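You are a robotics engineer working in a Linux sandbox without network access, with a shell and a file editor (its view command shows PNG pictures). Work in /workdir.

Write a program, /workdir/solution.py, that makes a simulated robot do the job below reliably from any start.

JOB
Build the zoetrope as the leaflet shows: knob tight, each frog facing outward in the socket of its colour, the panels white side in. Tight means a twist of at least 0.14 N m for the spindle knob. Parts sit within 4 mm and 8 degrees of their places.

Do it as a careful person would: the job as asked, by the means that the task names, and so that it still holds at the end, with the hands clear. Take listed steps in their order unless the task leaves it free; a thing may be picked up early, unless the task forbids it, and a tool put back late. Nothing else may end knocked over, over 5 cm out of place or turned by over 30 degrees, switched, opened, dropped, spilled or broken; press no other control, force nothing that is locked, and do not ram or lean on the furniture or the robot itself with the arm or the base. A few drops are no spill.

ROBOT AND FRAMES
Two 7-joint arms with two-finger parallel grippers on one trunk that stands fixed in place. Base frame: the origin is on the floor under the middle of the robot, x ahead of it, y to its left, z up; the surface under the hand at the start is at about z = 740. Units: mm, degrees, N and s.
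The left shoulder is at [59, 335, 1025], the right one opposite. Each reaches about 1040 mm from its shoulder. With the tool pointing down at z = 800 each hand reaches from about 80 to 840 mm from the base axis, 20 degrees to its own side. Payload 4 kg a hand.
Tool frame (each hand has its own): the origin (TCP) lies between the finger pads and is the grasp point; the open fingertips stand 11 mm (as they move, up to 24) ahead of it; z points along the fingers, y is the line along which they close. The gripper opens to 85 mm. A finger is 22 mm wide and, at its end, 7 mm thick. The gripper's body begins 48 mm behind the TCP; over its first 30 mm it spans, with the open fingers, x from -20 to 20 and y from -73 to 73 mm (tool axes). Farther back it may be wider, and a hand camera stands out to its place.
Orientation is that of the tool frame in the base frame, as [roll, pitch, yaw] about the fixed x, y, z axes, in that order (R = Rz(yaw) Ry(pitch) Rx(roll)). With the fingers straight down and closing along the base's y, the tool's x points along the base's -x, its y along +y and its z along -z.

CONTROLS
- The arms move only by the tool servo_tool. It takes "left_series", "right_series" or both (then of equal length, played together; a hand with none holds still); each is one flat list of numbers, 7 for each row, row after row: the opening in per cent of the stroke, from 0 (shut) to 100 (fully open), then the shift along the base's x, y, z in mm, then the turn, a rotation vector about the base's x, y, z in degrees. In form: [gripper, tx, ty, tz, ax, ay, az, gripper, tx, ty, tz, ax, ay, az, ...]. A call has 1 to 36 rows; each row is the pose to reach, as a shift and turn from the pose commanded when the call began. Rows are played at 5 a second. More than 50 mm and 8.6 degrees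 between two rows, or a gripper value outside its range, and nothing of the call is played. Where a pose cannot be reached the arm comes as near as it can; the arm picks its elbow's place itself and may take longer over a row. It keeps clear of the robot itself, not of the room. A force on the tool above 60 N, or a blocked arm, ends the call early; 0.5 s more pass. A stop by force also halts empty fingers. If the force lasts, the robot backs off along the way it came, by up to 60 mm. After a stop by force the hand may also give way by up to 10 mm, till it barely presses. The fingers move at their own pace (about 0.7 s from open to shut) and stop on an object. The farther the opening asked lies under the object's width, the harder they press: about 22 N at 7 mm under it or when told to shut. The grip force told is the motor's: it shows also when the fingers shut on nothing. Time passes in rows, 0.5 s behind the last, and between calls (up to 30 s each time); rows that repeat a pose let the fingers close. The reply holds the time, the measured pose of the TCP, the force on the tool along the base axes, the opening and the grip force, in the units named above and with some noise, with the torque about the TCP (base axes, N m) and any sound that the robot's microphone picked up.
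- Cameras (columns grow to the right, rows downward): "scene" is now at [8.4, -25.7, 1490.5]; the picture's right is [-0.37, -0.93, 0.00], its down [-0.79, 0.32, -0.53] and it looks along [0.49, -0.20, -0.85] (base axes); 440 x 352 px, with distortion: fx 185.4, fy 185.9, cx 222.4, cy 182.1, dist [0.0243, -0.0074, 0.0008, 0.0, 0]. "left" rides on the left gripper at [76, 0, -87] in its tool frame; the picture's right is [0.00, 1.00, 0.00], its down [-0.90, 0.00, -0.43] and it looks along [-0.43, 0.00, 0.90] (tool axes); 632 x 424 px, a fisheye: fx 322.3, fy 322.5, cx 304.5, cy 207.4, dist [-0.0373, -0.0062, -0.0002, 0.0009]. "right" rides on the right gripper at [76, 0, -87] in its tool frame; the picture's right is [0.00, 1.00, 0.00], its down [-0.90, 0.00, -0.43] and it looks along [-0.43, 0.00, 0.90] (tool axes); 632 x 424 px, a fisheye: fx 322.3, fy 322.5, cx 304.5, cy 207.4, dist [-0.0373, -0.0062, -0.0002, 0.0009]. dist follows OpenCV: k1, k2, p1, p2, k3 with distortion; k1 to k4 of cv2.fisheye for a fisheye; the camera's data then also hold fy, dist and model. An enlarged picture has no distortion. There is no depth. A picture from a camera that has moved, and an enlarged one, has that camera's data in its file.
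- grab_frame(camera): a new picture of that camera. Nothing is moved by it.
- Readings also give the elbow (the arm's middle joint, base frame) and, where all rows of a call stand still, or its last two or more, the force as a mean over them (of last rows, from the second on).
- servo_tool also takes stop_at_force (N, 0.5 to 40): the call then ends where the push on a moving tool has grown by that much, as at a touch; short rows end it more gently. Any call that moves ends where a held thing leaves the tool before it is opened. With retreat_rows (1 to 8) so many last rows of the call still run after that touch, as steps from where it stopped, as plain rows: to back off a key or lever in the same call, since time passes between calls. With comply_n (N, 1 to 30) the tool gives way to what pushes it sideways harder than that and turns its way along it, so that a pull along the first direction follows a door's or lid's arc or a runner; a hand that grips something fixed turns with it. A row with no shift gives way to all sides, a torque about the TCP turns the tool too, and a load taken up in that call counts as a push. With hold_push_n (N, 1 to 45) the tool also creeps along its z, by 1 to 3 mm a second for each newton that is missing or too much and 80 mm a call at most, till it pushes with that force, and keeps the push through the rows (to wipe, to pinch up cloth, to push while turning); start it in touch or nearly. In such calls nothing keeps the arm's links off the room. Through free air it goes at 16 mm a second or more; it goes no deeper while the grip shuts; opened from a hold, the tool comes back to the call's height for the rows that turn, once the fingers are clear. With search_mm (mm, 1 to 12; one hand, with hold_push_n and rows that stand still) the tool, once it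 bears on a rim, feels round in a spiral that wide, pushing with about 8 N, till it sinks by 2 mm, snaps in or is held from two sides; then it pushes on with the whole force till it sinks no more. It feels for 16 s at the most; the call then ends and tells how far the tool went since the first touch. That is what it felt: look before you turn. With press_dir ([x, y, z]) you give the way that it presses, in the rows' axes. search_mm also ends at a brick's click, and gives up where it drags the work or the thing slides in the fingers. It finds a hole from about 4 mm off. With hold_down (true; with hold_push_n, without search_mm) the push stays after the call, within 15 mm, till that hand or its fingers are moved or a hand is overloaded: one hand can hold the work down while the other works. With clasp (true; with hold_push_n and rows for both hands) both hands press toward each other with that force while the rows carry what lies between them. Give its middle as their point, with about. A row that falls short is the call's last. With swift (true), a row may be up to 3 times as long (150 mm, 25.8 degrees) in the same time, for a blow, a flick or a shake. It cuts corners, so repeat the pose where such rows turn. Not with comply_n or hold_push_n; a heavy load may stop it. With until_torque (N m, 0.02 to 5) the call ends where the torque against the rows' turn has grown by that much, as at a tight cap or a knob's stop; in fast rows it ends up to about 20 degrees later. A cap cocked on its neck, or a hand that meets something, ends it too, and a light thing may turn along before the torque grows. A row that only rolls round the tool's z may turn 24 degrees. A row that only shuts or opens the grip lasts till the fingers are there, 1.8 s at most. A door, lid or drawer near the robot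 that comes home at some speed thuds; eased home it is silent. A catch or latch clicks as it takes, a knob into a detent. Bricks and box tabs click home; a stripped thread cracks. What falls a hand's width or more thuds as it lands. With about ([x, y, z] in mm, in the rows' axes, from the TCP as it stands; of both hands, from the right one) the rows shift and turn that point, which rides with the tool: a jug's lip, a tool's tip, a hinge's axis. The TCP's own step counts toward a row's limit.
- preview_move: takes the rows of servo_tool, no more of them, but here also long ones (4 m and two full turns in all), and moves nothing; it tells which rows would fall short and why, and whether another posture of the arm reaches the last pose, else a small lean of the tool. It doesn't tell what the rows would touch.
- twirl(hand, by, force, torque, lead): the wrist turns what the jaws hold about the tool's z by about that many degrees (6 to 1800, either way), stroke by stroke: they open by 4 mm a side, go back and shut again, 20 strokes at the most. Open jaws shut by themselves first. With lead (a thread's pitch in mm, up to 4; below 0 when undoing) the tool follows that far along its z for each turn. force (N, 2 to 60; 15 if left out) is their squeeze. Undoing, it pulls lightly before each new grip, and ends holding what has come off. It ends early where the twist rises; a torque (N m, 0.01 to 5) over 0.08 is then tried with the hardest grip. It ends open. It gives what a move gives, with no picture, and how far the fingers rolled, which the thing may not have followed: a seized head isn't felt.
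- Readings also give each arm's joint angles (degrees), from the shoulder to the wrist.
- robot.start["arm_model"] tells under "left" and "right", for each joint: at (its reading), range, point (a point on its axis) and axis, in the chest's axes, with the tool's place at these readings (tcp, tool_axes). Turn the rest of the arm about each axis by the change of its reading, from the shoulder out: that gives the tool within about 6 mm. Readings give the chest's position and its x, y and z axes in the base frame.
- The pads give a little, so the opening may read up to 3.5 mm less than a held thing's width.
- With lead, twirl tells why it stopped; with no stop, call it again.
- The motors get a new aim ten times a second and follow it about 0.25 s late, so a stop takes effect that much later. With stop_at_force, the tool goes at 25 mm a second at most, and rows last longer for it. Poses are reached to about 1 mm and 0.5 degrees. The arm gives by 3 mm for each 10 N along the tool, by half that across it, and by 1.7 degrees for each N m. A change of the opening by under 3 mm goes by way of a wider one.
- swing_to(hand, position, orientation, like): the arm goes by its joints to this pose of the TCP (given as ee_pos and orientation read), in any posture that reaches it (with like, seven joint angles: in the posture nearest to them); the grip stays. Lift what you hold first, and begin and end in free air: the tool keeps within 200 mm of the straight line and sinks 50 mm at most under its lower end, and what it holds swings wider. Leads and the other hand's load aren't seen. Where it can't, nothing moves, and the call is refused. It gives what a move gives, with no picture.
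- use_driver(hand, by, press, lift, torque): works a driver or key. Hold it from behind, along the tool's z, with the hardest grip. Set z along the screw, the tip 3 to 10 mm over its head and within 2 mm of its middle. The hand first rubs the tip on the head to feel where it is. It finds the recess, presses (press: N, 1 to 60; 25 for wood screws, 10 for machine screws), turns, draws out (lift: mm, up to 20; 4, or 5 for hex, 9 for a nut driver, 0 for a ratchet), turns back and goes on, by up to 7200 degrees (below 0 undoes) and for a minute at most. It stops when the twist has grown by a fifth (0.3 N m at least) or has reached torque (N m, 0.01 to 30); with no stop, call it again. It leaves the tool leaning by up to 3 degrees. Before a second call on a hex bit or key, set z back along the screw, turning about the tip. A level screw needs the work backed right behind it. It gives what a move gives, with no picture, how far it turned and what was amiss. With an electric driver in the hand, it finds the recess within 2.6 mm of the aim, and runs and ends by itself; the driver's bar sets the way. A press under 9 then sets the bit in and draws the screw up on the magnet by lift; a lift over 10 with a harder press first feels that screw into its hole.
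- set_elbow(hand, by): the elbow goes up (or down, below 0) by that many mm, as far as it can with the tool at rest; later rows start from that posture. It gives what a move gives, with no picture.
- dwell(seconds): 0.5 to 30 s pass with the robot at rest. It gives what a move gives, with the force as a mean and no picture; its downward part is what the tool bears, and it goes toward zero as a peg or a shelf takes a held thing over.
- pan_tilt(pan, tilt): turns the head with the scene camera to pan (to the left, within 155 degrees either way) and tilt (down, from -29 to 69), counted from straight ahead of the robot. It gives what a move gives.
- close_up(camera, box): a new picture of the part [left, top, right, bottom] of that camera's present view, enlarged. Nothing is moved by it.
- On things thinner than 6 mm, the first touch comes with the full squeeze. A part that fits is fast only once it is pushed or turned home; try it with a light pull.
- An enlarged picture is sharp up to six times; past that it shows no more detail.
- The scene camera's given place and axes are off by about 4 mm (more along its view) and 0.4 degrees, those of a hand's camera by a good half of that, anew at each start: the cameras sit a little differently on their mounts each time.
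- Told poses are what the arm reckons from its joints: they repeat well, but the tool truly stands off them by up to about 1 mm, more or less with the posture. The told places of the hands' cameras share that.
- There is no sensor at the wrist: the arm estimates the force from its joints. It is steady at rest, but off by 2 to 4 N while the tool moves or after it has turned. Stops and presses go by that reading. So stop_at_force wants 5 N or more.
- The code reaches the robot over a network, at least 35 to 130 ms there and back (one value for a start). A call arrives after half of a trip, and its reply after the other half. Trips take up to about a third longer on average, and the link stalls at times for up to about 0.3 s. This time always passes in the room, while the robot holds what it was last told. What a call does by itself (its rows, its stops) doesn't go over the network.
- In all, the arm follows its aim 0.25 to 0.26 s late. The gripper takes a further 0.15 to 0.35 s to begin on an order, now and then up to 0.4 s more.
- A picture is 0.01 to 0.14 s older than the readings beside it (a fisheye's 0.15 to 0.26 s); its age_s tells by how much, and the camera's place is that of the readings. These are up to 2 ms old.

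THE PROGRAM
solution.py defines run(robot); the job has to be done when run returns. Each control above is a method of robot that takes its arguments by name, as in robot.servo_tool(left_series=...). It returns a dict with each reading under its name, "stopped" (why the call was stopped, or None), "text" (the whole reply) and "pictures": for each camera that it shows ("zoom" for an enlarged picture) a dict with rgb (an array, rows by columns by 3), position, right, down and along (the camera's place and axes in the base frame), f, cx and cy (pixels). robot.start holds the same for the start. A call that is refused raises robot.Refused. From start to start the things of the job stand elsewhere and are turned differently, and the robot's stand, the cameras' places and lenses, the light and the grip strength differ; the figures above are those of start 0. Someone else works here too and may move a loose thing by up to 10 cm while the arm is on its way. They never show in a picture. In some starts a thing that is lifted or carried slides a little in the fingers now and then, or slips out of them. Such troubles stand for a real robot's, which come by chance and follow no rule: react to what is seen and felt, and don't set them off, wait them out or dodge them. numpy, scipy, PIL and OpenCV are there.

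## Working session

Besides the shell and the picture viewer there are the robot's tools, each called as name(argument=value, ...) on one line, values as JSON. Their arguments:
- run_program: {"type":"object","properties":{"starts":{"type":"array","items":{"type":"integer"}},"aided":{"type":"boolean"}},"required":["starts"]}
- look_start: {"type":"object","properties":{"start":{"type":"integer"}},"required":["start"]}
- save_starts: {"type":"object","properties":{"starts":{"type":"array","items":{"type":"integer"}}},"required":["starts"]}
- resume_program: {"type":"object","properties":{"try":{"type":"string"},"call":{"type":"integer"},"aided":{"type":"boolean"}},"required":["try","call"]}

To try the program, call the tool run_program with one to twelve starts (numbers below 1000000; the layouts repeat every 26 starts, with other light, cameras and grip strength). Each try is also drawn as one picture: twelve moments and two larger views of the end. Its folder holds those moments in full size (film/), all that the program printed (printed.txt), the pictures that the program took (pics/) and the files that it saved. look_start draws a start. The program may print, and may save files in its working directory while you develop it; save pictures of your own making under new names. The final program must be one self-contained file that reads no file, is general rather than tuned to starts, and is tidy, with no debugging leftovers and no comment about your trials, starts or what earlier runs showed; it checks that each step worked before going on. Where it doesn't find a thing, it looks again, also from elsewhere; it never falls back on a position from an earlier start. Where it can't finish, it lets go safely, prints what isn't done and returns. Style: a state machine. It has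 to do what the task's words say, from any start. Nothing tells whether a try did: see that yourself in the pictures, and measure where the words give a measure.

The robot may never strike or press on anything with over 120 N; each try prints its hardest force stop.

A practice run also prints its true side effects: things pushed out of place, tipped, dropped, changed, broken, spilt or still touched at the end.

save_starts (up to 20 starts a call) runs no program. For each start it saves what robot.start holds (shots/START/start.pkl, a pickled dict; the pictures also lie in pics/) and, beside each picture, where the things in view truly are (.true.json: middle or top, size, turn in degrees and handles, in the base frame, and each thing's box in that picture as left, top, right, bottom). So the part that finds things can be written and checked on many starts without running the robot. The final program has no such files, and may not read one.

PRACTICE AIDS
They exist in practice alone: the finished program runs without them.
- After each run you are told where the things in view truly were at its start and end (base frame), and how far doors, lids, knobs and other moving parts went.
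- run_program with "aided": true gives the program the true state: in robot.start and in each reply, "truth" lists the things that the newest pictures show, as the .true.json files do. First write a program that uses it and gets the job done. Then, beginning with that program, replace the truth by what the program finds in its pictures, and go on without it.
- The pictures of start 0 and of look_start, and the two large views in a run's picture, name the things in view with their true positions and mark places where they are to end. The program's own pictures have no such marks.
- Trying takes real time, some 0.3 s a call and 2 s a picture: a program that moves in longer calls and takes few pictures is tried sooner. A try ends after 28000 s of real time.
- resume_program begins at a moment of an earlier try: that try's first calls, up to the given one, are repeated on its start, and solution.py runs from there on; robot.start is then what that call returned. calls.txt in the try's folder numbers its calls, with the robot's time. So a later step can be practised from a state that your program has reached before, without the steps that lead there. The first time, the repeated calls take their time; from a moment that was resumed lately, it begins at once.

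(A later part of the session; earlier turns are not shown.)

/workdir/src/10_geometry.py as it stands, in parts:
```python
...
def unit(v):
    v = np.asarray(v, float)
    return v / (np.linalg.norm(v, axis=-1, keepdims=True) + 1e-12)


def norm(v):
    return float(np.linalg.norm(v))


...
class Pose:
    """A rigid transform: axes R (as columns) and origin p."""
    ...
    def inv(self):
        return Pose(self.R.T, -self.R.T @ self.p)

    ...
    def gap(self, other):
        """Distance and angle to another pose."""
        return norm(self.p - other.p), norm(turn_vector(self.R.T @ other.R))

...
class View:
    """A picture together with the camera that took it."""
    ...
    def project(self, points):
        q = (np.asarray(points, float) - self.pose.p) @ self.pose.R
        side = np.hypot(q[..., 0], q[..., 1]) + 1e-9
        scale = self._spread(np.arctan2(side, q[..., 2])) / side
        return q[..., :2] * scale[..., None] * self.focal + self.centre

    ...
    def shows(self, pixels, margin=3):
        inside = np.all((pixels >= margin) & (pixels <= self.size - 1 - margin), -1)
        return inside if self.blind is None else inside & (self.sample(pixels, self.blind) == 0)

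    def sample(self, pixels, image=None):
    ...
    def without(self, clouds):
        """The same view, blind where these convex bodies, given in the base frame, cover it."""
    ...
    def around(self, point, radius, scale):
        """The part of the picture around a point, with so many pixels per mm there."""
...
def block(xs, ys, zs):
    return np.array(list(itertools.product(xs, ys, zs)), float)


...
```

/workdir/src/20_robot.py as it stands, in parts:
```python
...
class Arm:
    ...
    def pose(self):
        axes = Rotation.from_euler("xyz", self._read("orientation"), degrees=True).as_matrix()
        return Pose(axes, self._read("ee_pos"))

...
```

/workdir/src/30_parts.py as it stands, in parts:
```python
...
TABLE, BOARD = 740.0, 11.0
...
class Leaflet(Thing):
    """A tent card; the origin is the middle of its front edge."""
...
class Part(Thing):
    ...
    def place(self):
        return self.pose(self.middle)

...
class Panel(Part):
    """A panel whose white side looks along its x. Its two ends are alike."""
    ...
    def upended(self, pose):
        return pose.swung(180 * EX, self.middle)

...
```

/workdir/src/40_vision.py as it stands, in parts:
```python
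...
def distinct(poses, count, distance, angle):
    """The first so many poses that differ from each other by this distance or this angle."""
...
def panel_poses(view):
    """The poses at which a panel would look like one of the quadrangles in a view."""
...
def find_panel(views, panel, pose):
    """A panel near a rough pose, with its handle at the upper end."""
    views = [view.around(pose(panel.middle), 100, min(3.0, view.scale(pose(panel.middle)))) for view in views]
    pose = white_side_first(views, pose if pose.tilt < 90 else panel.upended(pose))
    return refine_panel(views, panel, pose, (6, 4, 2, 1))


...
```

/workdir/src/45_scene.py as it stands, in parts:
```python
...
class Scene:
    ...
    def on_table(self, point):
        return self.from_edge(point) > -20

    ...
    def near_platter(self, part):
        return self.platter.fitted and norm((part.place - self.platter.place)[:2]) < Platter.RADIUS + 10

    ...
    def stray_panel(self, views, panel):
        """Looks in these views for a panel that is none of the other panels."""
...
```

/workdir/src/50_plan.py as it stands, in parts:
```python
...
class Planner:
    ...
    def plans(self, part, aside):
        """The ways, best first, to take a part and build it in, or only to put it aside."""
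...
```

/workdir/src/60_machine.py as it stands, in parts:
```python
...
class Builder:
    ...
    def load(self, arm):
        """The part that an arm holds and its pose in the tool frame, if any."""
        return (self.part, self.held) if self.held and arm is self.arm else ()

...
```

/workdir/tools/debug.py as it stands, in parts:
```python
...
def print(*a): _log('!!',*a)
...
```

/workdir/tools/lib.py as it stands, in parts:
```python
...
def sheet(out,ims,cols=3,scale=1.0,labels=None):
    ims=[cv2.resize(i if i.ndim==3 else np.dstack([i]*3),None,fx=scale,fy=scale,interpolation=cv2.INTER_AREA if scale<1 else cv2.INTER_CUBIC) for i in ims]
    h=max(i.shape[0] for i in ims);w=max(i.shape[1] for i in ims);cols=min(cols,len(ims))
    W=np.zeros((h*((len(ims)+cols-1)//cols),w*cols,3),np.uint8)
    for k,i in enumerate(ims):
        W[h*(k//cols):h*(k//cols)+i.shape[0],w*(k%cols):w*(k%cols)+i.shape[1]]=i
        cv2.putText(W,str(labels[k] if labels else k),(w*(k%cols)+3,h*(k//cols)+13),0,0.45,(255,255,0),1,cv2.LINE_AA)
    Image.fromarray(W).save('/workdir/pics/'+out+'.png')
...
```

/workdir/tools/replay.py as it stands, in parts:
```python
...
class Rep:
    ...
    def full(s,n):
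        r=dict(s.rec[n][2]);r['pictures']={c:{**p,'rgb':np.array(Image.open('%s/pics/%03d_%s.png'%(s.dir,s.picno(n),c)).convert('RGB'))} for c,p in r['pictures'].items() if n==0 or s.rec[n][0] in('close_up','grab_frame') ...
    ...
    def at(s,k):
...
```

```bash
cd /workdir/tools && cat > p9.py <<'E'
"""planner coverage over simulated rest poses"""
from replay import *
import lib,io,collections
lib._LOG=io.StringIO()
def cases(kind=''):
    D=pickle.load(open('/tmp/drops.pkl','rb'));R=None;last=None
    for i,d in enumerate(D):
        if kind not in d['name']: continue
        if not R or R.key!=d['key'][:2]: R=Rep(*d['key'][:2])
        if last!=d['key']: b,_=R.at(d['key'][2]);last=d['key']
        p=b.part;p.pose=Pose(*d['pose']);b.held=None
        if isinstance(p,Panel) and p.pose.tilt>90: p.pose=p.upended(p.pose)
        where='floor' if p.place[2]<TABLE-5 else 'drum' if b.scene.near_platter(p) and p.place[2]>772 else 'table'
        yield i,b,p,where
if __name__=='__main__':
    C=collections.Counter();bad=[]
    for i,b,p,where in cases(*sys.argv[1:]):
        pl=[] if where=='floor' else b.planner.plans(p,False)
        C[type(p).__name__,where,pl[0].way.name if pl else '-']+=1
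        if not pl and where!='floor': bad.append(i);print(i,p.name,where,'tilt %.0f'%p.pose.tilt,p.place.round(),'r %.0f'%norm((p.place-b.scene.foot.pose.p)[:2]),b.scene.rack.pose.inv()(p.place).round(),sum(f.fitted for f in b.scene.frogs),sum(f.fitted for f in b.scene.panels))
    for k in sorted(C): print(k,C[k])
    pickle.dump(bad,open('/tmp/bad.pkl','wb'))
E
time python3 p9.py
```

```text
2 knob drum tilt 78 [ 602. -118.  794.] r 93 [  49. -478.   54.] 0 0
32 panel 2 drum tilt 90 [454. -15. 776.] r 124 [-100. -377.   36.] 7 1
46 panel 5 table tilt 85 [686. 110. 750.] r 177 [ 131. -250.   10.] 7 4
48 panel 6 table tilt 90 [ 651. -162.  770.] r 153 [  98. -522.   30.] 7 5
50 panel 6 table tilt 90 [718. 335. 773.] r 390 [162. -25.  33.] 7 5
51 panel 6 table tilt 85 [649. 126. 752.] r 170 [  95. -235.   12.] 7 5
64 orange frog table tilt 126 [516. 301. 772.] r 392 [-39.  -8.  32.] 1 0
70 red frog table tilt 82 [744. 325. 755.] r 440 [189.  16.  15.] 2 0
77 yellow frog table tilt 90 [523.  57. 755.] r 154 [ -32. -253.   15.] 4 0
97 panel 2 table tilt 83 [534.  47. 772.] r 142 [ -21. -263.   32.] 8 1
105 panel 4 table tilt 84 [664.  71. 751.] r 174 [ 109. -238.   11.] 8 3
108 panel 5 table tilt 90 [ 432. -160.  761.] r 169 [-123. -469.   21.] 8 4
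109 panel 5 table tilt 90 [731. -10. 742.] r 165 [ 176. -320.    2.] 8 4
114 panel 6 table tilt 90 [735.  24. 742.] r 185 [ 180. -285.    2.] 8 5
115 panel 6 table tilt 90 [637. 311. 789.] r 399 [82.  2. 49.] 8 5
117 panel 7 table tilt 90 [ 483. -192.  766.] r 148 [ -73. -502.   26.] 8 6
134 orange frog table tilt 94 [ 467. -116.  753.] r 124 [  12. -274.   13.] 1 0
155 blue frog drum tilt 120 [ 587. -221.  794.] r 84 [ 133. -380.   53.] 7 0
161 panel 3 table tilt 90 [ 604. -107.  769.] r 159 [ 149. -266.   29.] 8 1
164 panel 4 table tilt 90 [ 377. -200.  777.] r 133 [ -77. -359.   37.] 8 2
166 panel 4 table tilt 90 [ 384. -186.  776.] r 131 [ -70. -345.   36.] 8 2
179 panel 7 table tilt 90 [ 644. -210.  770.] r 141 [ 189. -369.   30.] 8 5
180 panel 8 table tilt 32 [ 674. -270.  783.] r 174 [ 220. -428.   43.] 8 6
216 panel 1 table tilt 90 [531.  14. 772.] r 136 [  26. -305.   32.] 8 0
222 panel 2 table tilt 90 [620. -64. 775.] r 131 [ 115. -382.   35.] 8 1
223 panel 2 table tilt 90 [651. -54. 742.] r 163 [ 145. -373.    2.] 8 1
229 panel 4 table tilt 90 [496.  20. 776.] r 138 [  -9. -298.   37.] 8 3
236 panel 6 table tilt 90 [651. -45. 742.] r 167 [ 145. -363.    2.] 8 5
268 teal frog table tilt 102 [ 451. -182.  756.] r 131 [  46. -342.   16.] 5 0
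273 yellow frog drum tilt 93 [ 359. -244.  793.] r 29 [ -47. -404.   54.] 6 0
275 yellow frog drum tilt 70 [ 378. -157.  800.] r 91 [ -28. -316.   61.] 6 0
284 panel 4 table tilt 90 [448.  72. 764.] r 329 [ 44. -88.  24.] 7 2
292 panel 6 table tilt 90 [ 473. -189.  742.] r 149 [  68. -349.    2.] 7 4
294 panel 6 table tilt 90 [ 388. -114.  777.] r 134 [ -17. -273.   37.] 7 4
302 panel 7 table tilt 90 [ 464. -174.  763.] r 147 [  59. -334.   23.] 7 6
308 knob table tilt 58 [ 480. -153.  755.] r 106 [  25. -313.   15.] 0 0
309 knob table tilt 90 [ 422. -184.  754.] r 116 [ -33. -343.   14.] 0 0
315 red frog drum tilt 64 [ 555. -183.  794.] r 82 [ 101. -343.   54.] 0 0
320 blue frog table tilt 86 [377. 195. 779.] r 469 [-78.  35.  39.] 2 0
324 orange frog drum tilt 100 [ 573. -189.  793.] r 88 [ 118. -348.   53.] 3 0
342 panel 3 table tilt 90 [ 589. -123.  762.] r 151 [ 135. -283.   22.] 8 2
344 panel 4 table tilt 90 [ 515. -103.  761.] r 152 [  60. -262.   21.] 8 3
348 panel 5 table tilt 90 [ 413. -161.  774.] r 138 [ -41. -321.   34.] 8 4
351 panel 5 table tilt 88 [451. -94. 749.] r 173 [  -3. -253.    9.] 8 4
371 red frog drum tilt 82 [490. -63. 793.] r 86 [ -66. -371.   53.] 0 0
389 blue frog drum tilt 69 [589.  -6. 803.] r 90 [  33. -315.   63.] 5 0
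395 green frog drum tilt 88 [649. -56. 796.] r 87 [  94. -364.   56.] 6 0
417 panel 6 drum tilt 29 [698. -81. 785.] r 125 [ 142. -391.   44.] 8 5
420 panel 7 table tilt 87 [559. 221. 764.] r 316 [  4. -87.  24.] 8 6
421 panel 7 table tilt 90 [ 499. -213.  770.] r 138 [ -57. -521.   30.] 8 6
439 red frog drum tilt 56 [447. -22. 797.] r 90 [  58. -322.   57.] 1 0
455 green frog drum tilt 93 [ 466. -107.  791.] r 38 [  75. -407.   51.] 4 0
465 teal frog drum tilt 108 [ 442. -196.  793.] r 87 [  49. -496.   53.] 7 0
478 panel 4 table tilt 90 [322.   6. 742.] r 158 [ -67. -291.    2.] 8 2
482 panel 5 table tilt 90 [457. 214. 784.] r 326 [ 72. -86.  44.] 8 3
483 panel 5 table tilt 87 [457.  72. 754.] r 185 [  69. -228.   14.] 8 3
495 panel 3 table tilt 88 [550.  92. 751.] r 236 [ 162. -210.   11.] 8 6
500 red frog drum tilt 62 [ 524. -260.  795.] r 85 [  70. -420.   55.] 0 0
517 yellow frog table tilt 86 [491. 123. 778.] r 373 [ 36. -37.  38.] 4 0
520 blue frog table tilt 108 [ 420. -110.  755.] r 138 [ -35. -270.   16.] 5 0
530 teal frog drum tilt 102 [ 344. -240.  793.] r 96 [-110. -401.   53.] 7 0
539 panel 2 table tilt 90 [ 603. -185.  742.] r 174 [ 148. -345.    2.] 8 1
547 panel 4 table tilt 90 [ 355. -137.  772.] r 138 [ -99. -298.   32.] 8 3
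('Frog', 'drum', '-') 13
('Frog', 'drum', 'ASIDE') 16
('Frog', 'drum', 'DIRECT') 9
('Frog', 'drum', 'HANDED') 52
('Frog', 'floor', '-') 6
('Frog', 'table', '-') 8
('Frog', 'table', 'ASIDE') 17
('Frog', 'table', 'DIRECT') 13
('Frog', 'table', 'HANDED') 122
('Knob', 'drum', '-') 1
('Knob', 'drum', 'ASIDE') 8
('Knob', 'drum', 'HANDED') 7
('Knob', 'floor', '-') 1
('Knob', 'table', '-') 2
('Knob', 'table', 'ASIDE') 1
('Knob', 'table', 'HANDED') 12
('Panel', 'drum', '-') 2
('Panel', 'drum', 'DIRECT') 11
('Panel', 'drum', 'HANDED') 19
('Panel', 'floor', '-') 6
('Panel', 'table', '-') 37
('Panel', 'table', 'ASIDE') 1
('Panel', 'table', 'DIRECT') 17
('Panel', 'table', 'HANDED') 183
real	3m47.223s
user	3m47.031s
sys	0m0.268s
```

```bash
cd /workdir/tools && ls -la /tmp/p6_*; cat > p10.py <<'E'
from p6 import *
def face(views,pose):
    out=[]
    for view in views:
        side=unit(pose.inv()(view.pose.p)-Panel.middle)[0]
        px=view.project(pose(block([2*np.sign(side)],range(-32,33,4),range(6,95,4))));ok=view.shows(px)
        if ok.sum()<20: continue
        c=view.sample(px[ok]);L=np.log(c.mean(1)+20);m=np.median(c,0)
        out.append('cos%.2f vis%.2f rgb%s even%.2f ref%.0f'%(side,ok.mean(),m.round().astype(int),np.mean(abs(L-np.median(L))<.15),np.percentile(view.smooth.min(2),80)))
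    return ' | '.join(out)
if __name__=='__main__':
  for s in map(int,sys.argv[1:]):
    seen=collections=set()
    for c in load(23,s):
        sc,p,V=c['scene'],c['part'],c['views']
        key=(c['name'],tuple(sorted(tuple(np.round(t['centre'],-1)) for t in c['truth'])),tuple(V[0].pose.p.round(-2)))
        if key in seen: continue
        seen.add(key)
        print(s,c['k'],c['name'],p.name,[(t['centre'],t['tilt']) for t in c['truth']])
        V=[v.without([sc.leaflet.pose(Leaflet.CLOUD)]) for v in V]
        F=[find_panel(V,p,q) for q in distinct((q for v in V for q in panel_poses(v) if sc.on_table(q(p.middle)) and 700<q(p.middle)[2]<910),30,3,5)]
        for f in sorted(F,key=lambda f:-f.merit)[:3]:
            e=min([f.pose(p.middle)-t['centre'] for t in c['truth']] or [np.ones(3)*999],key=norm)
            print('    %.2f'%f.merit,f.pose(p.middle).round(),'t%.0f'%f.pose.tilt,'err',e.round(),face(V[:1],f.pose))
E
python3 p10.py 59 65 | cut -c1-170 | head -90
```

```text
-rw-r--r-- 1 agent agent 89407199 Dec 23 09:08 /tmp/p6_23_59.pkl
-rw-r--r-- 1 agent agent 92190241 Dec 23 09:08 /tmp/p6_23_61.pkl
-rw-r--r-- 1 agent agent 57380301 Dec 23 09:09 /tmp/p6_23_65.pkl
-rw-r--r-- 1 agent agent 79387812 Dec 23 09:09 /tmp/p6_23_69.pkl
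-rw-r--r-- 1 agent agent 78543753 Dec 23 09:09 /tmp/p6_23_77.pkl
59 97 SEARCH panel 1 [([392.0, 187.0, 788.0], 90)]
    1.00 [313. 254. 792.] t3 err [-79.  67.   4.] cos-0.36 vis1.00 rgb[24 23 25] even0.97 ref138
    0.77 [335. 243. 819.] t3 err [-57.  56.  31.] cos-0.37 vis1.00 rgb[21 21 22] even0.74 ref138
    0.75 [314. 254. 797.] t54 err [-78.  67.   9.] cos-0.35 vis1.00 rgb[24 24 26] even0.91 ref138
59 104 SEARCH panel 4 [([406.0, 179.0, 775.0], 89), ([404.0, 66.0, 763.0], 104)]
    1.00 [313. 254. 792.] t3 err [-93.  75.  17.] cos-0.36 vis1.00 rgb[24 23 26] even0.97 ref138
    0.98 [349. 254. 794.] t1 err [-57.  75.  19.] cos-0.41 vis1.00 rgb[21 21 23] even0.78 ref138
    0.73 [357. 260. 795.] t57 err [-49.  81.  20.] cos-0.31 vis1.00 rgb[22 21 23] even0.89 ref138
59 134 LOCATE panel 4 [([406.0, 178.0, 775.0], 89), ([404.0, 66.0, 763.0], 104)]
59 154 SEARCH panel 3 [([406.0, 178.0, 775.0], 89), ([391.0, -201.0, 828.0], 180), ([361.0, -14.0, 749.0], 90), ([406.0, 34.0, 755.0], 104)]
    0.85 [385. -51. 826.] t7 err [ 24. -37.  77.] cos-0.31 vis1.00 rgb[12 11 10] even0.99 ref139
    0.84 [377. -49. 845.] t50 err [ 16. -35.  96.] cos-0.32 vis1.00 rgb[12 11 10] even0.99 ref139
    0.83 [ 357. -127.  830.] t54 err [-34.  74.   2.] cos-0.37 vis1.00 rgb[11  9  7] even0.99 ref139
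59 156 LOCATE panel 1 [([406.0, 178.0, 775.0], 89), ([391.0, -201.0, 828.0], 180), ([361.0, -14.0, 749.0], 90), ([406.0, 34.0, 755.0], 104)]
59 161 LOCATE panel 1 [([406.0, 178.0, 775.0], 89), ([391.0, -201.0, 828.0], 180), ([361.0, -14.0, 749.0], 90), ([406.0, 34.0, 755.0], 104)]
    0.59 [410.  35. 745.] t67 err [  4.   1. -10.] cos-0.52 vis0.73 rgb[28 29 32] even0.93 ref127
59 167 LOCATE panel 4 [([406.0, 178.0, 775.0], 89), ([391.0, -201.0, 828.0], 180), ([361.0, -14.0, 749.0], 90), ([406.0, 34.0, 755.0], 104)]
    0.55 [ 405. -247.  738.] t89 err [ 14. -46. -90.] cos0.29 vis1.00 rgb[100  99  95] even0.51 ref94
59 170 LOCATE panel 4 [([406.0, 178.0, 775.0], 89), ([391.0, -201.0, 828.0], 180), ([361.0, -14.0, 749.0], 90), ([406.0, 34.0, 755.0], 104)]
59 177 LOCATE panel 1 [([406.0, 178.0, 775.0], 89), ([391.0, -201.0, 828.0], 180), ([361.0, -14.0, 749.0], 90), ([406.0, 34.0, 755.0], 104)]
    0.76 [250. -43. 825.] t89 err [-111.  -29.   76.] cos-0.18 vis1.00 rgb[20 19 18] even0.97 ref84
    0.74 [244. -60. 817.] t88 err [-117.  -46.   68.] cos-0.19 vis1.00 rgb[20 19 18] even0.97 ref84
    0.70 [308.   5. 896.] t43 err [-53.  19. 147.] cos-0.04 vis0.81 rgb[21 19 18] even0.76 ref84
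59 180 LOCATE panel 1 [([406.0, 178.0, 775.0], 89), ([391.0, -201.0, 828.0], 180), ([361.0, -14.0, 749.0], 90), ([406.0, 34.0, 755.0], 104)]
    0.39 [200. -19. 866.] t5 err [-161.   -5.  117.] cos0.43 vis1.00 rgb[62 65 68] even0.63 ref87
    0.36 [197. -30. 852.] t86 err [-164.  -16.  103.] cos0.50 vis1.00 rgb[62 65 68] even0.61 ref87
59 183 LOCATE panel 1 [([406.0, 178.0, 775.0], 89), ([391.0, -201.0, 828.0], 180), ([361.0, -14.0, 749.0], 90), ([406.0, 34.0, 755.0], 104)]
59 193 LOCATE panel 3 [([406.0, 178.0, 775.0], 89), ([391.0, -201.0, 828.0], 180), ([361.0, -14.0, 749.0], 90), ([406.0, 34.0, 755.0], 104)]
    0.64 [383. -50. 819.] t3 err [ 22. -36.  70.] cos-0.14 vis1.00 rgb[26 24 21] even0.66 ref99
    0.17 [372. -38. 766.] t89 err [ 11. -24.  17.] cos0.05 vis1.00 rgb[9 9 8] even0.47 ref99
59 197 LOCATE panel 3 [([406.0, 178.0, 775.0], 89), ([391.0, -201.0, 828.0], 180), ([361.0, -14.0, 749.0], 90), ([406.0, 34.0, 755.0], 104)]
    0.50 [385. -14. 775.] t85 err [24.  0. 26.] cos0.44 vis1.00 rgb[152 154 150] even0.77 ref125
    0.49 [384. -48. 811.] t6 err [ 23. -34.  62.] cos0.35 vis1.00 rgb[129 130 126] even0.26 ref125
    0.47 [385. -14. 774.] t85 err [24.  0. 25.] cos0.44 vis1.00 rgb[152 154 150] even0.76 ref125
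59 200 LOCATE panel 3 [([406.0, 178.0, 775.0], 89), ([391.0, -201.0, 828.0], 180), ([361.0, -14.0, 749.0], 90), ([406.0, 34.0, 755.0], 104)]
    0.77 [ 372. -278.  798.] t57 err [-19. -77. -30.] cos-0.16 vis1.00 rgb[17 16 16] even0.72 ref105
    0.59 [ 389. -233.  786.] t79 err [ -2. -32. -42.] cos-0.54 vis1.00 rgb[115 114 109] even0.49 ref105
    0.52 [ 340. -182.  772.] t86 err [-51.  19. -56.] cos-0.26 vis1.00 rgb[147 148 139] even0.89 ref105
59 206 LOCATE panel 4 [([406.0, 178.0, 775.0], 89), ([391.0, -201.0, 828.0], 180), ([361.0, -14.0, 749.0], 90), ([406.0, 34.0, 755.0], 104)]
    0.71 [533. -44. 819.] t2 err [127. -78.  64.] cos0.16 vis1.00 rgb[86 84 74] even0.57 ref111
    0.58 [453. -15. 821.] t3 err [ 47. -49.  66.] cos0.31 vis1.00 rgb[109 110 105] even0.57 ref111
    0.45 [453. -13. 818.] t6 err [ 47. -47.  63.] cos0.31 vis1.00 rgb[110 112 107] even0.67 ref111
59 211 LOCATE panel 4 [([406.0, 178.0, 775.0], 89), ([391.0, -201.0, 828.0], 180), ([361.0, -14.0, 749.0], 90), ([406.0, 34.0, 755.0], 104)]
    1.00 [436. -12. 808.] t0 err [ 30. -46.  53.] cos-0.44 vis0.98 rgb[146 148 142] even0.46 ref136
    0.97 [441. -10. 800.] t1 err [ 35. -44.  45.] cos-0.33 vis1.00 rgb[148 151 146] even0.59 ref136
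    0.70 [ 380. -205.  799.] t1 err [-11.  -4. -29.] cos0.59 vis1.00 rgb[98 97 99] even0.27 ref136
59 220 LOCATE panel 4 [([406.0, 178.0, 775.0], 89), ([391.0, -201.0, 828.0], 180), ([361.0, -14.0, 749.0], 90), ([406.0, 34.0, 755.0], 104)]
    0.59 [533. -41. 816.] t4 err [127. -75.  61.] cos0.19 vis1.00 rgb[194 195 188] even0.85 ref190
    0.52 [535. -20. 755.] t86 err [129. -54.   0.] cos0.32 vis1.00 rgb[197 198 191] even0.87 ref190
    0.32 [533. -44. 814.] t3 err [127. -78.  59.] cos0.23 vis1.00 rgb[184 185 177] even0.64 ref190
65 120 SEARCH panel 2 [([-312.0, 726.0, 2.0], 90)]
    0.84 [560.  61. 730.] t86 err [ 872. -665.  728.] cos-0.51 vis1.00 rgb[23 21 21] even0.97 ref125
    0.77 [551.  58. 742.] t38 err [ 863. -668.  740.] cos-0.49 vis1.00 rgb[23 21 21] even0.95 ref125
    0.73 [477.  48. 847.] t66 err [ 789. -678.  845.] cos-0.35 vis1.00 rgb[23 21 21] even0.94 ref125
65 127 SEARCH panel 3 [([-312.0, 726.0, 2.0], 90), ([78.0, 359.0, 2.0], 90)]
65 134 SEARCH panel 4 [([-312.0, 726.0, 2.0], 90), ([78.0, 359.0, 2.0], 90), ([410.0, 62.0, 742.0], 90)]
    1.00 [409.  63. 742.] t90 err [-1.  1.  0.] cos-0.88 vis1.00 rgb[24 23 26] even0.85 ref125
    1.00 [409.  63. 742.] t90 err [-1.  1.  0.] cos-0.88 vis1.00 rgb[24 23 26] even0.85 ref125
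    1.00 [409.  63. 742.] t90 err [-1.  1.  0.] cos-0.88 vis1.00 rgb[24 23 26] even0.85 ref125
65 164 LOCATE panel 3 [([-312.0, 726.0, 2.0], 90), ([78.0, 359.0, 2.0], 90), ([410.0, 62.0, 742.0], 90)]
65 168 LOCATE panel 4 [([-312.0, 726.0, 2.0], 90), ([78.0, 359.0, 2.0], 90), ([410.0, 62.0, 742.0], 90)]
    1.00 [410.  62. 742.] t90 err [-0. -0. -0.] cos-0.98 vis1.00 rgb[36 36 40] even0.99 ref110
    1.00 [410.  62. 742.] t90 err [-0. -0. -0.] cos-0.98 vis1.00 rgb[36 36 40] even0.99 ref110
65 180 LOCATE panel 3 [([-312.0, 726.0, 2.0], 90), ([78.0, 359.0, 2.0], 90)]
    0.49 [ 655. -114.  757.] t85 err [ 577. -473.  755.] cos0.26 vis1.00 rgb[148 149 147] even0.75 ref103
    0.46 [ 630. -116.  798.] t6 err [ 552. -475.  796.] cos0.17 vis0.99 rgb[146 146 143] even0.75 ref103
65 198 LOCATE panel 3 [([-312.0, 726.0, 2.0], 90), ([78.0, 359.0, 2.0], 90)]
65 202 LOCATE panel 3 [([-312.0, 726.0, 2.0], 90), ([78.0, 359.0, 2.0], 90)]
65 206 LOCATE panel 3 [([-312.0, 726.0, 2.0], 90), ([78.0, 359.0, 2.0], 90)]
    0.73 [ 351. -209.  864.] t83 err [ 273. -568.  862.] cos-0.29 vis0.97 rgb[20 18 16] even1.00 ref113
    0.63 [504. -50. 812.] t0 err [ 426. -409.  810.] cos0.30 vis1.00 rgb[120 118 113] even0.63 ref113
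    0.61 [504. -50. 811.] t1 err [ 426. -409.  809.] cos0.31 vis1.00 rgb[117 115 110] even0.43 ref113
65 209 LOCATE panel 3 [([-312.0, 726.0, 2.0], 90), ([78.0, 359.0, 2.0], 90)]
65 216 LOCATE panel 2 [([-312.0, 726.0, 2.0], 90), ([78.0, 359.0, 2.0], 90)]
    0.78 [540.   9. 806.] t93 err [ 462. -350.  804.] cos-0.34 vis1.00 rgb[25 20 15] even0.85 ref94
    0.24 [546.  22. 821.] t7 err [ 468. -337.  819.] cos-0.27 vis1.00 rgb[25 21 16] even0.80 ref94
65 219 LOCATE panel 2 [([-312.0, 726.0, 2.0], 90), ([78.0, 359.0, 2.0], 90)]
    0.73 [543.  21. 818.] t5 err [ 465. -338.  816.] cos0.17 vis1.00 rgb[127 127 123] even0.37 ref134
    0.42 [533.  51. 779.] t84 err [ 455. -308.  777.] cos0.42 vis1.00 rgb[156 141 111] even0.78 ref134
```

```bash
cd /workdir/tools && rm /tmp/p6_*; python3 -c "import cv2;print(cv2.__version__,cv2.createLineSegmentDetector())"; cat > p6.py <<'E'
"""collects pairs of hand views taken while a panel was astray"""
from replay import *
import lib,io,re
lib._LOG=io.StringIO()
def pairs(run,s):
    R=Rep(run,s);lost=False;seen=set()
    for k,(name,n,sn) in enumerate(R.snaps[:-1]):
        lost|=name=='SEARCH' and 'panel' in (sn['part'] or '')
        if not lost or name not in('SEARCH','LOCATE','INSPECT'): continue
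        I=[i for i in range(n+1,R.snaps[k+1][1]+1) if R.rec[i][0]=='close_up' and R.rec[i][1]['camera']!='scene']
        if name!='SEARCH': I=I[:2]
        for j,(a,c) in enumerate(zip(I[::2],I[1::2])):
            b,st=R.at(k);arm=b.rig.arms[R.rec[a][1]['camera']];V=[]
            for i in(a,c):
                b.rig.reading.update([x[2] for x in R.rec[:i] if x[0]=='servo_tool'][-1]);V.append(View(R.full(i)['pictures']['zoom'],arm.camera.error,arm.camera.cast).without(arm.clouds))
            T={t['name']:t for x in R.rec[:c+1] if isinstance(x[2],dict) for t in x[2].get('truth',[]) if 'panel' in t['name']}
            sc=b.scene
            for p in sc.panels:
                if p.pose and not p.fitted and p.pose.gap(p.rack_pose)[0]>8: p.pose=None
            T=[t for t in T.values() if t['centre'][2]>700 and all(norm(p.place-t['centre'])>10 for p in sc.panels if p.pose)]
            key=(tuple(sorted(tuple(np.round(t['centre'],-1)) for t in T)),tuple((V[0].pose.p/40).round()))
            if key in seen: continue
            seen.add(key)
            free=[p for p in sc.panels if not p.pose]
            if free: yield dict(key=(s,k,j),name=name,views=V,scene=sc,part=free[0],truth=T,inview=[t for t in T if all(v.shows(v.project(np.array([t['centre']])))[0] for v in V)])
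if __name__=='__main__':
    ims=[];lb=[]
    for s in (58,59,61,63,65,69,71,73,74,77):
        C=list(pairs(23,s));D=[c for c in C if c['inview']];print(s,len(C),len(D));seen=set()
        for c in D:
            for t in c['inview']:
                if tuple(np.round(np.array(t['centre'])/20)) not in seen:
                    seen.add(tuple(np.round(np.array(t['centre'])/20)));ims.append(c['views'][0].around(np.array(t['centre']),100,1.5).rgb);lb.append('%s %s t%d'%(c['key'],t['centre'][2],t['tilt']))
    sheet('a',ims,6,1,lb)
E
python3 p6.py
```

```text
4.12.0 < cv2.LineSegmentDetector 0x7f016075cc10>
58 0 0
59 25 0
61 25 0
63 0 0
65 19 1
69 20 0
71 0 0
73 0 0
74 0 0
77 20 0
```

View /workdir/pics/a.png

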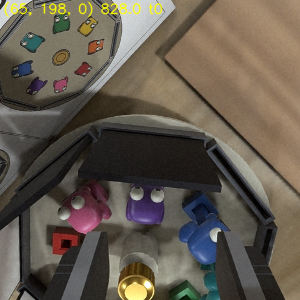

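```bash
cd /workdir/tools && python3 - <<'E'
s=open('p6.py').read()
s=s.replace("T={t['name']:t for x in R.rec[:c+1] if","T={tuple(np.round(np.array(t['centre'])/4)):t for x in R.rec[a:c+1] if")
open('p6.py','w').write(s)
E
python3 p6.py
```

```text
58 0 0
59 26 14
61 27 5
63 0 0
65 19 2
69 22 9
71 0 0
73 0 0
74 0 0
77 22 14
```

View /workdir/pics/a.png

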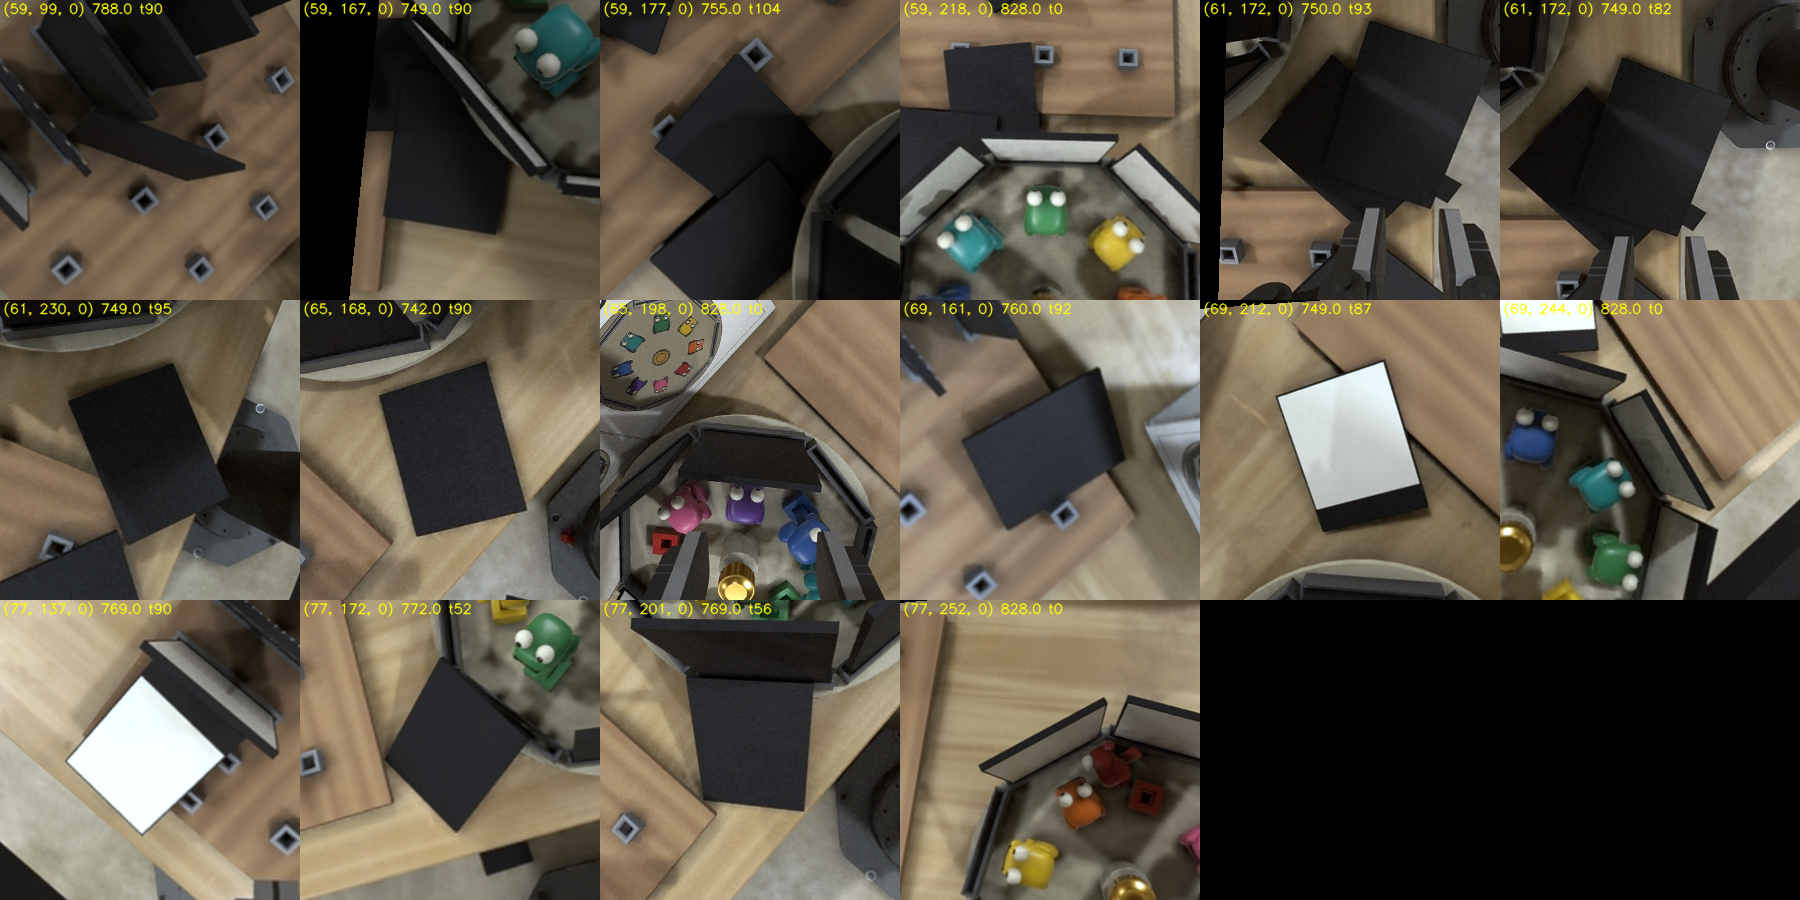

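```bash
cd /workdir/tools && cat > /tmp/t.py <<'E'
from p6 import *
for s,k in ((69,212),(77,137)):
  for c in pairs(23,s):
    if c['key'][1] in range(k,k+12) and c['inview']:
        V,p=c['views'],c['part'];f=c['scene'].stray_panel(V,p)
        if not f.pose: continue
        print(c['key'],f.merit,f.pose(p.middle),c['inview'][0]['centre'])
        for v in V[1:]:
            print(v.sample(v.project(f.pose(block([2],[0],np.r_[-2:24,76:103])))).mean(1).round().astype(int))
            print(v.sample(v.project(f.pose(block([2],np.r_[-41:-32,33:42],[50])))).mean(1).round().astype(int))
E
PYTHONPATH=$PYTHONPATH:. python3 /tmp/t.py; sed -n 1,32p ../src/15_colour.py; sed -n 105,116p ../src/10_geometry.py; sed -n 154,215p ../src/10_geometry.py
```

```text
(69, 212, 0) 0.38996138996138996 [ 509.3 -233.4  726.7] [501.0, -228.0, 749.0]
[252 252 252 252 251 251 251 251 252 252 252 252 252 252 252 252 252 252 252 252 252 252 251 251 252 252 230 230 229 228 227 224 225 223 224 222 217 217 216 216 213 212 211 210 209 207 208 209 206
 205 203 204 204]
[254 253 254 254 254 254 253 254 253 246 245 244 245 243 243 165  37 118]
(69, 217, 0) 0.7441860465116279 [ 338.5 -231.1  769.4] [501.0, -228.0, 749.0]
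[ 71  68  66  66  67  69  70  72  73  71  69  73  73  72  70  70  71  69  70  67  66  65  63  62  65  63  69  69  56  17  14  23  21  23  33  51  52  51  52  53  51  49  50  62  95 103 100  99 102
 102 103 104 102]
[58 56 53 51 51 53 55 54 55 68 66 64 63 62 60 60 58 55]
(77, 137, 0) 0.78 [641.  360.2 735.8] [383.0, 368.0, 769.0]
[87 85 79 70 64 61 58 56 54 54 54 54 55 56 55 55 60 61 62 64 62 61 60 59 58 60 59 60 62 63 61 61 61 60 61 61 61 61 59 60 66 67 68 68 70 70 72 73 73 74 79 87 92]
[32 32 31 31 31 32 32 32 32 27 26 27 27 27 29 30 31 33]
# --------------------------------------------------------------------------
# Colours
# --------------------------------------------------------------------------

COLOURS = ("red", "orange", "yellow", "green", "teal", "blue", "purple", "pink")

# Samples of each colour, as View.tints gives them once the camera's cast is taken out.
TINTS = {
    "red": [(0.62, -0.02), (0.9, -0.08), (1.2, -0.2)], "orange": [(0.5, -0.55), (0.58, -0.85), (0.68, -1.3)],
    "yellow": [(0.03, -0.65), (0.1, -1.0), (0.17, -1.4)], "green": [(-0.3, -0.25), (-0.55, -0.48)],
    "teal": [(-0.33, -0.01), (-0.75, 0.0)], "blue": [(-0.16, 0.27), (-0.45, 0.52)],
    "purple": [(0.14, 0.33), (0.35, 0.65)], "pink": [(0.38, 0.2), (0.65, 0.24), (0.9, 0.3)],
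    "brass": [(0.25, -0.7), (0.33, -1.0), (0.4, -1.35)],
    "plain": [(-0.02, 0.03), (0.0, -0.15), (0.06, -0.35), (0.2, -0.42), (0.13, 0.0), (0.3, -0.17), (0.42, -0.3)],
}


def _tint_table():
    names = np.array([name for name, samples in TINTS.items() for _ in samples])
    samples = np.concatenate(list(TINTS.values()))
    grid = np.stack(np.meshgrid(*[np.arange(-100, 100) / 50] * 2, indexing="ij"), -1)
    return names[np.linalg.norm(grid[:, :, None] - samples, axis=-1).argmin(-1)]


TINT_NAMES = _tint_table()


def coloured(view, *names):
    """The mask of the pixels that have one of these colours."""
    cell = np.clip(np.round(view.tints * 50) + 100, 0, 199).astype(int)
    return np.isin(TINT_NAMES, names).astype(np.uint8)[cell[..., 0], cell[..., 1]]

        self.smooth = cv2.GaussianBlur(self.rgb.astype(np.float32), (0, 0), 0.8)
        self.blind = None

    @property
    def grid(self):
        return np.stack(np.meshgrid(*map(np.arange, self.size)), -1)

    def tints(self):
        """For each pixel, the logarithms of red over green and of blue over green."""
        logs = np.log(self.smooth + 8)
        return logs[..., ::2] - logs[..., 1:2]
    def shows(self, pixels, margin=3):
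        inside = np.all((pixels >= margin) & (pixels <= self.size - 1 - margin), -1)
        return inside if self.blind is None else inside & (self.sample(pixels, self.blind) == 0)

    def sample(self, pixels, image=None):
        image = self.smooth if image is None else image
        pixels = np.asarray(pixels, np.float32)
        count = pixels[..., 0].size
        padded = np.zeros((count // 1000 + 1, 1000, 2), np.float32)
        padded.reshape(-1, 2)[:count] = pixels.reshape(-1, 2)
        values = cv2.remap(image, padded, None, cv2.INTER_LINEAR, borderMode=cv2.BORDER_REPLICATE)
        return values.reshape((-1,) + image.shape[2:])[:count].reshape(pixels.shape[:-1] + image.shape[2:])

    def showing(self, mask):
        """The same camera with a mask for its picture."""
        twin = copy.copy(self)
        twin.smooth = cv2.GaussianBlur(np.dstack([mask, mask]).astype(np.float32) * 100, (0, 0), 1.0)
        return twin

    def without(self, clouds):
        """The same view, blind where these convex bodies, given in the base frame, cover it."""
        twin = copy.copy(self)
        twin.blind = np.zeros(self.rgb.shape[:2], np.uint8) if self.blind is None else self.blind.copy()
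        for cloud in clouds:
            ahead = cloud[(cloud - self.pose.p) @ self.pose.R[:, 2] > 10]
            if len(ahead) > 2:
                Outline(ahead, Pose(), self).fill(twin.blind)
        twin.blind = cv2.dilate(twin.blind, np.ones((5, 5), np.uint8))
        return twin

    def around(self, point, radius, scale):
        """The part of the picture around a point, with so many pixels per mm there."""
        along = unit(point - self.pose.p)
        right = unit(np.cross(self.pose.R[:, 1], along))
        size = int(2 * radius * scale)
        part = redrawn([self], right, along, scale * norm(point - self.pose.p), [size / 2] * 2, [size] * 2)
        part.blind = 1 - self.shows(self.project(self.pose.p + part.rays(part.grid)), 0).astype(np.uint8)
        return part


def redrawn(views, right, along, focal, centre, size):
    """Views taken from one place, joined into the picture of another camera there."""
    picture = dict(rgb=np.zeros((size[1], size[0], 3), np.uint8), position=views[0].pose.p, right=right,
                   down=np.cross(along, right), along=along, f=focal, cx=centre[0], cy=centre[1])
    blank = View(picture)
    rays, inmost = blank.rays(blank.grid), np.zeros(size[::-1])
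    for view in views:
        corners = view.rays(view.size * np.array([(0, 0), (0, 1), (1, 0), (1, 1)]))
        near = np.nonzero(rays @ view.pose.R[:, 2] > (corners @ view.pose.R[:, 2]).min())
        pixels = view.project(view.pose.p + rays[near])
        depth = np.minimum(pixels, view.size - 1 - pixels).min(-1)
        better = depth > inmost[near]
        where = near[0][better], near[1][better]
        picture["rgb"][where], inmost[where] = view.sample(pixels[better], view.rgb), depth[better]
    return View(picture)


def meeting_point(views, pixels):
    """The point nearest to one ray from each view."""
    across = [np.eye(3) - np.outer(ray, ray) for ray in (view.rays(at) for view, at in zip(views, pixels))]
    return np.linalg.solve(sum(across) + 1e-9 * np.eye(3), sum(a @ view.pose.p for a, view in zip(across, views)))
```

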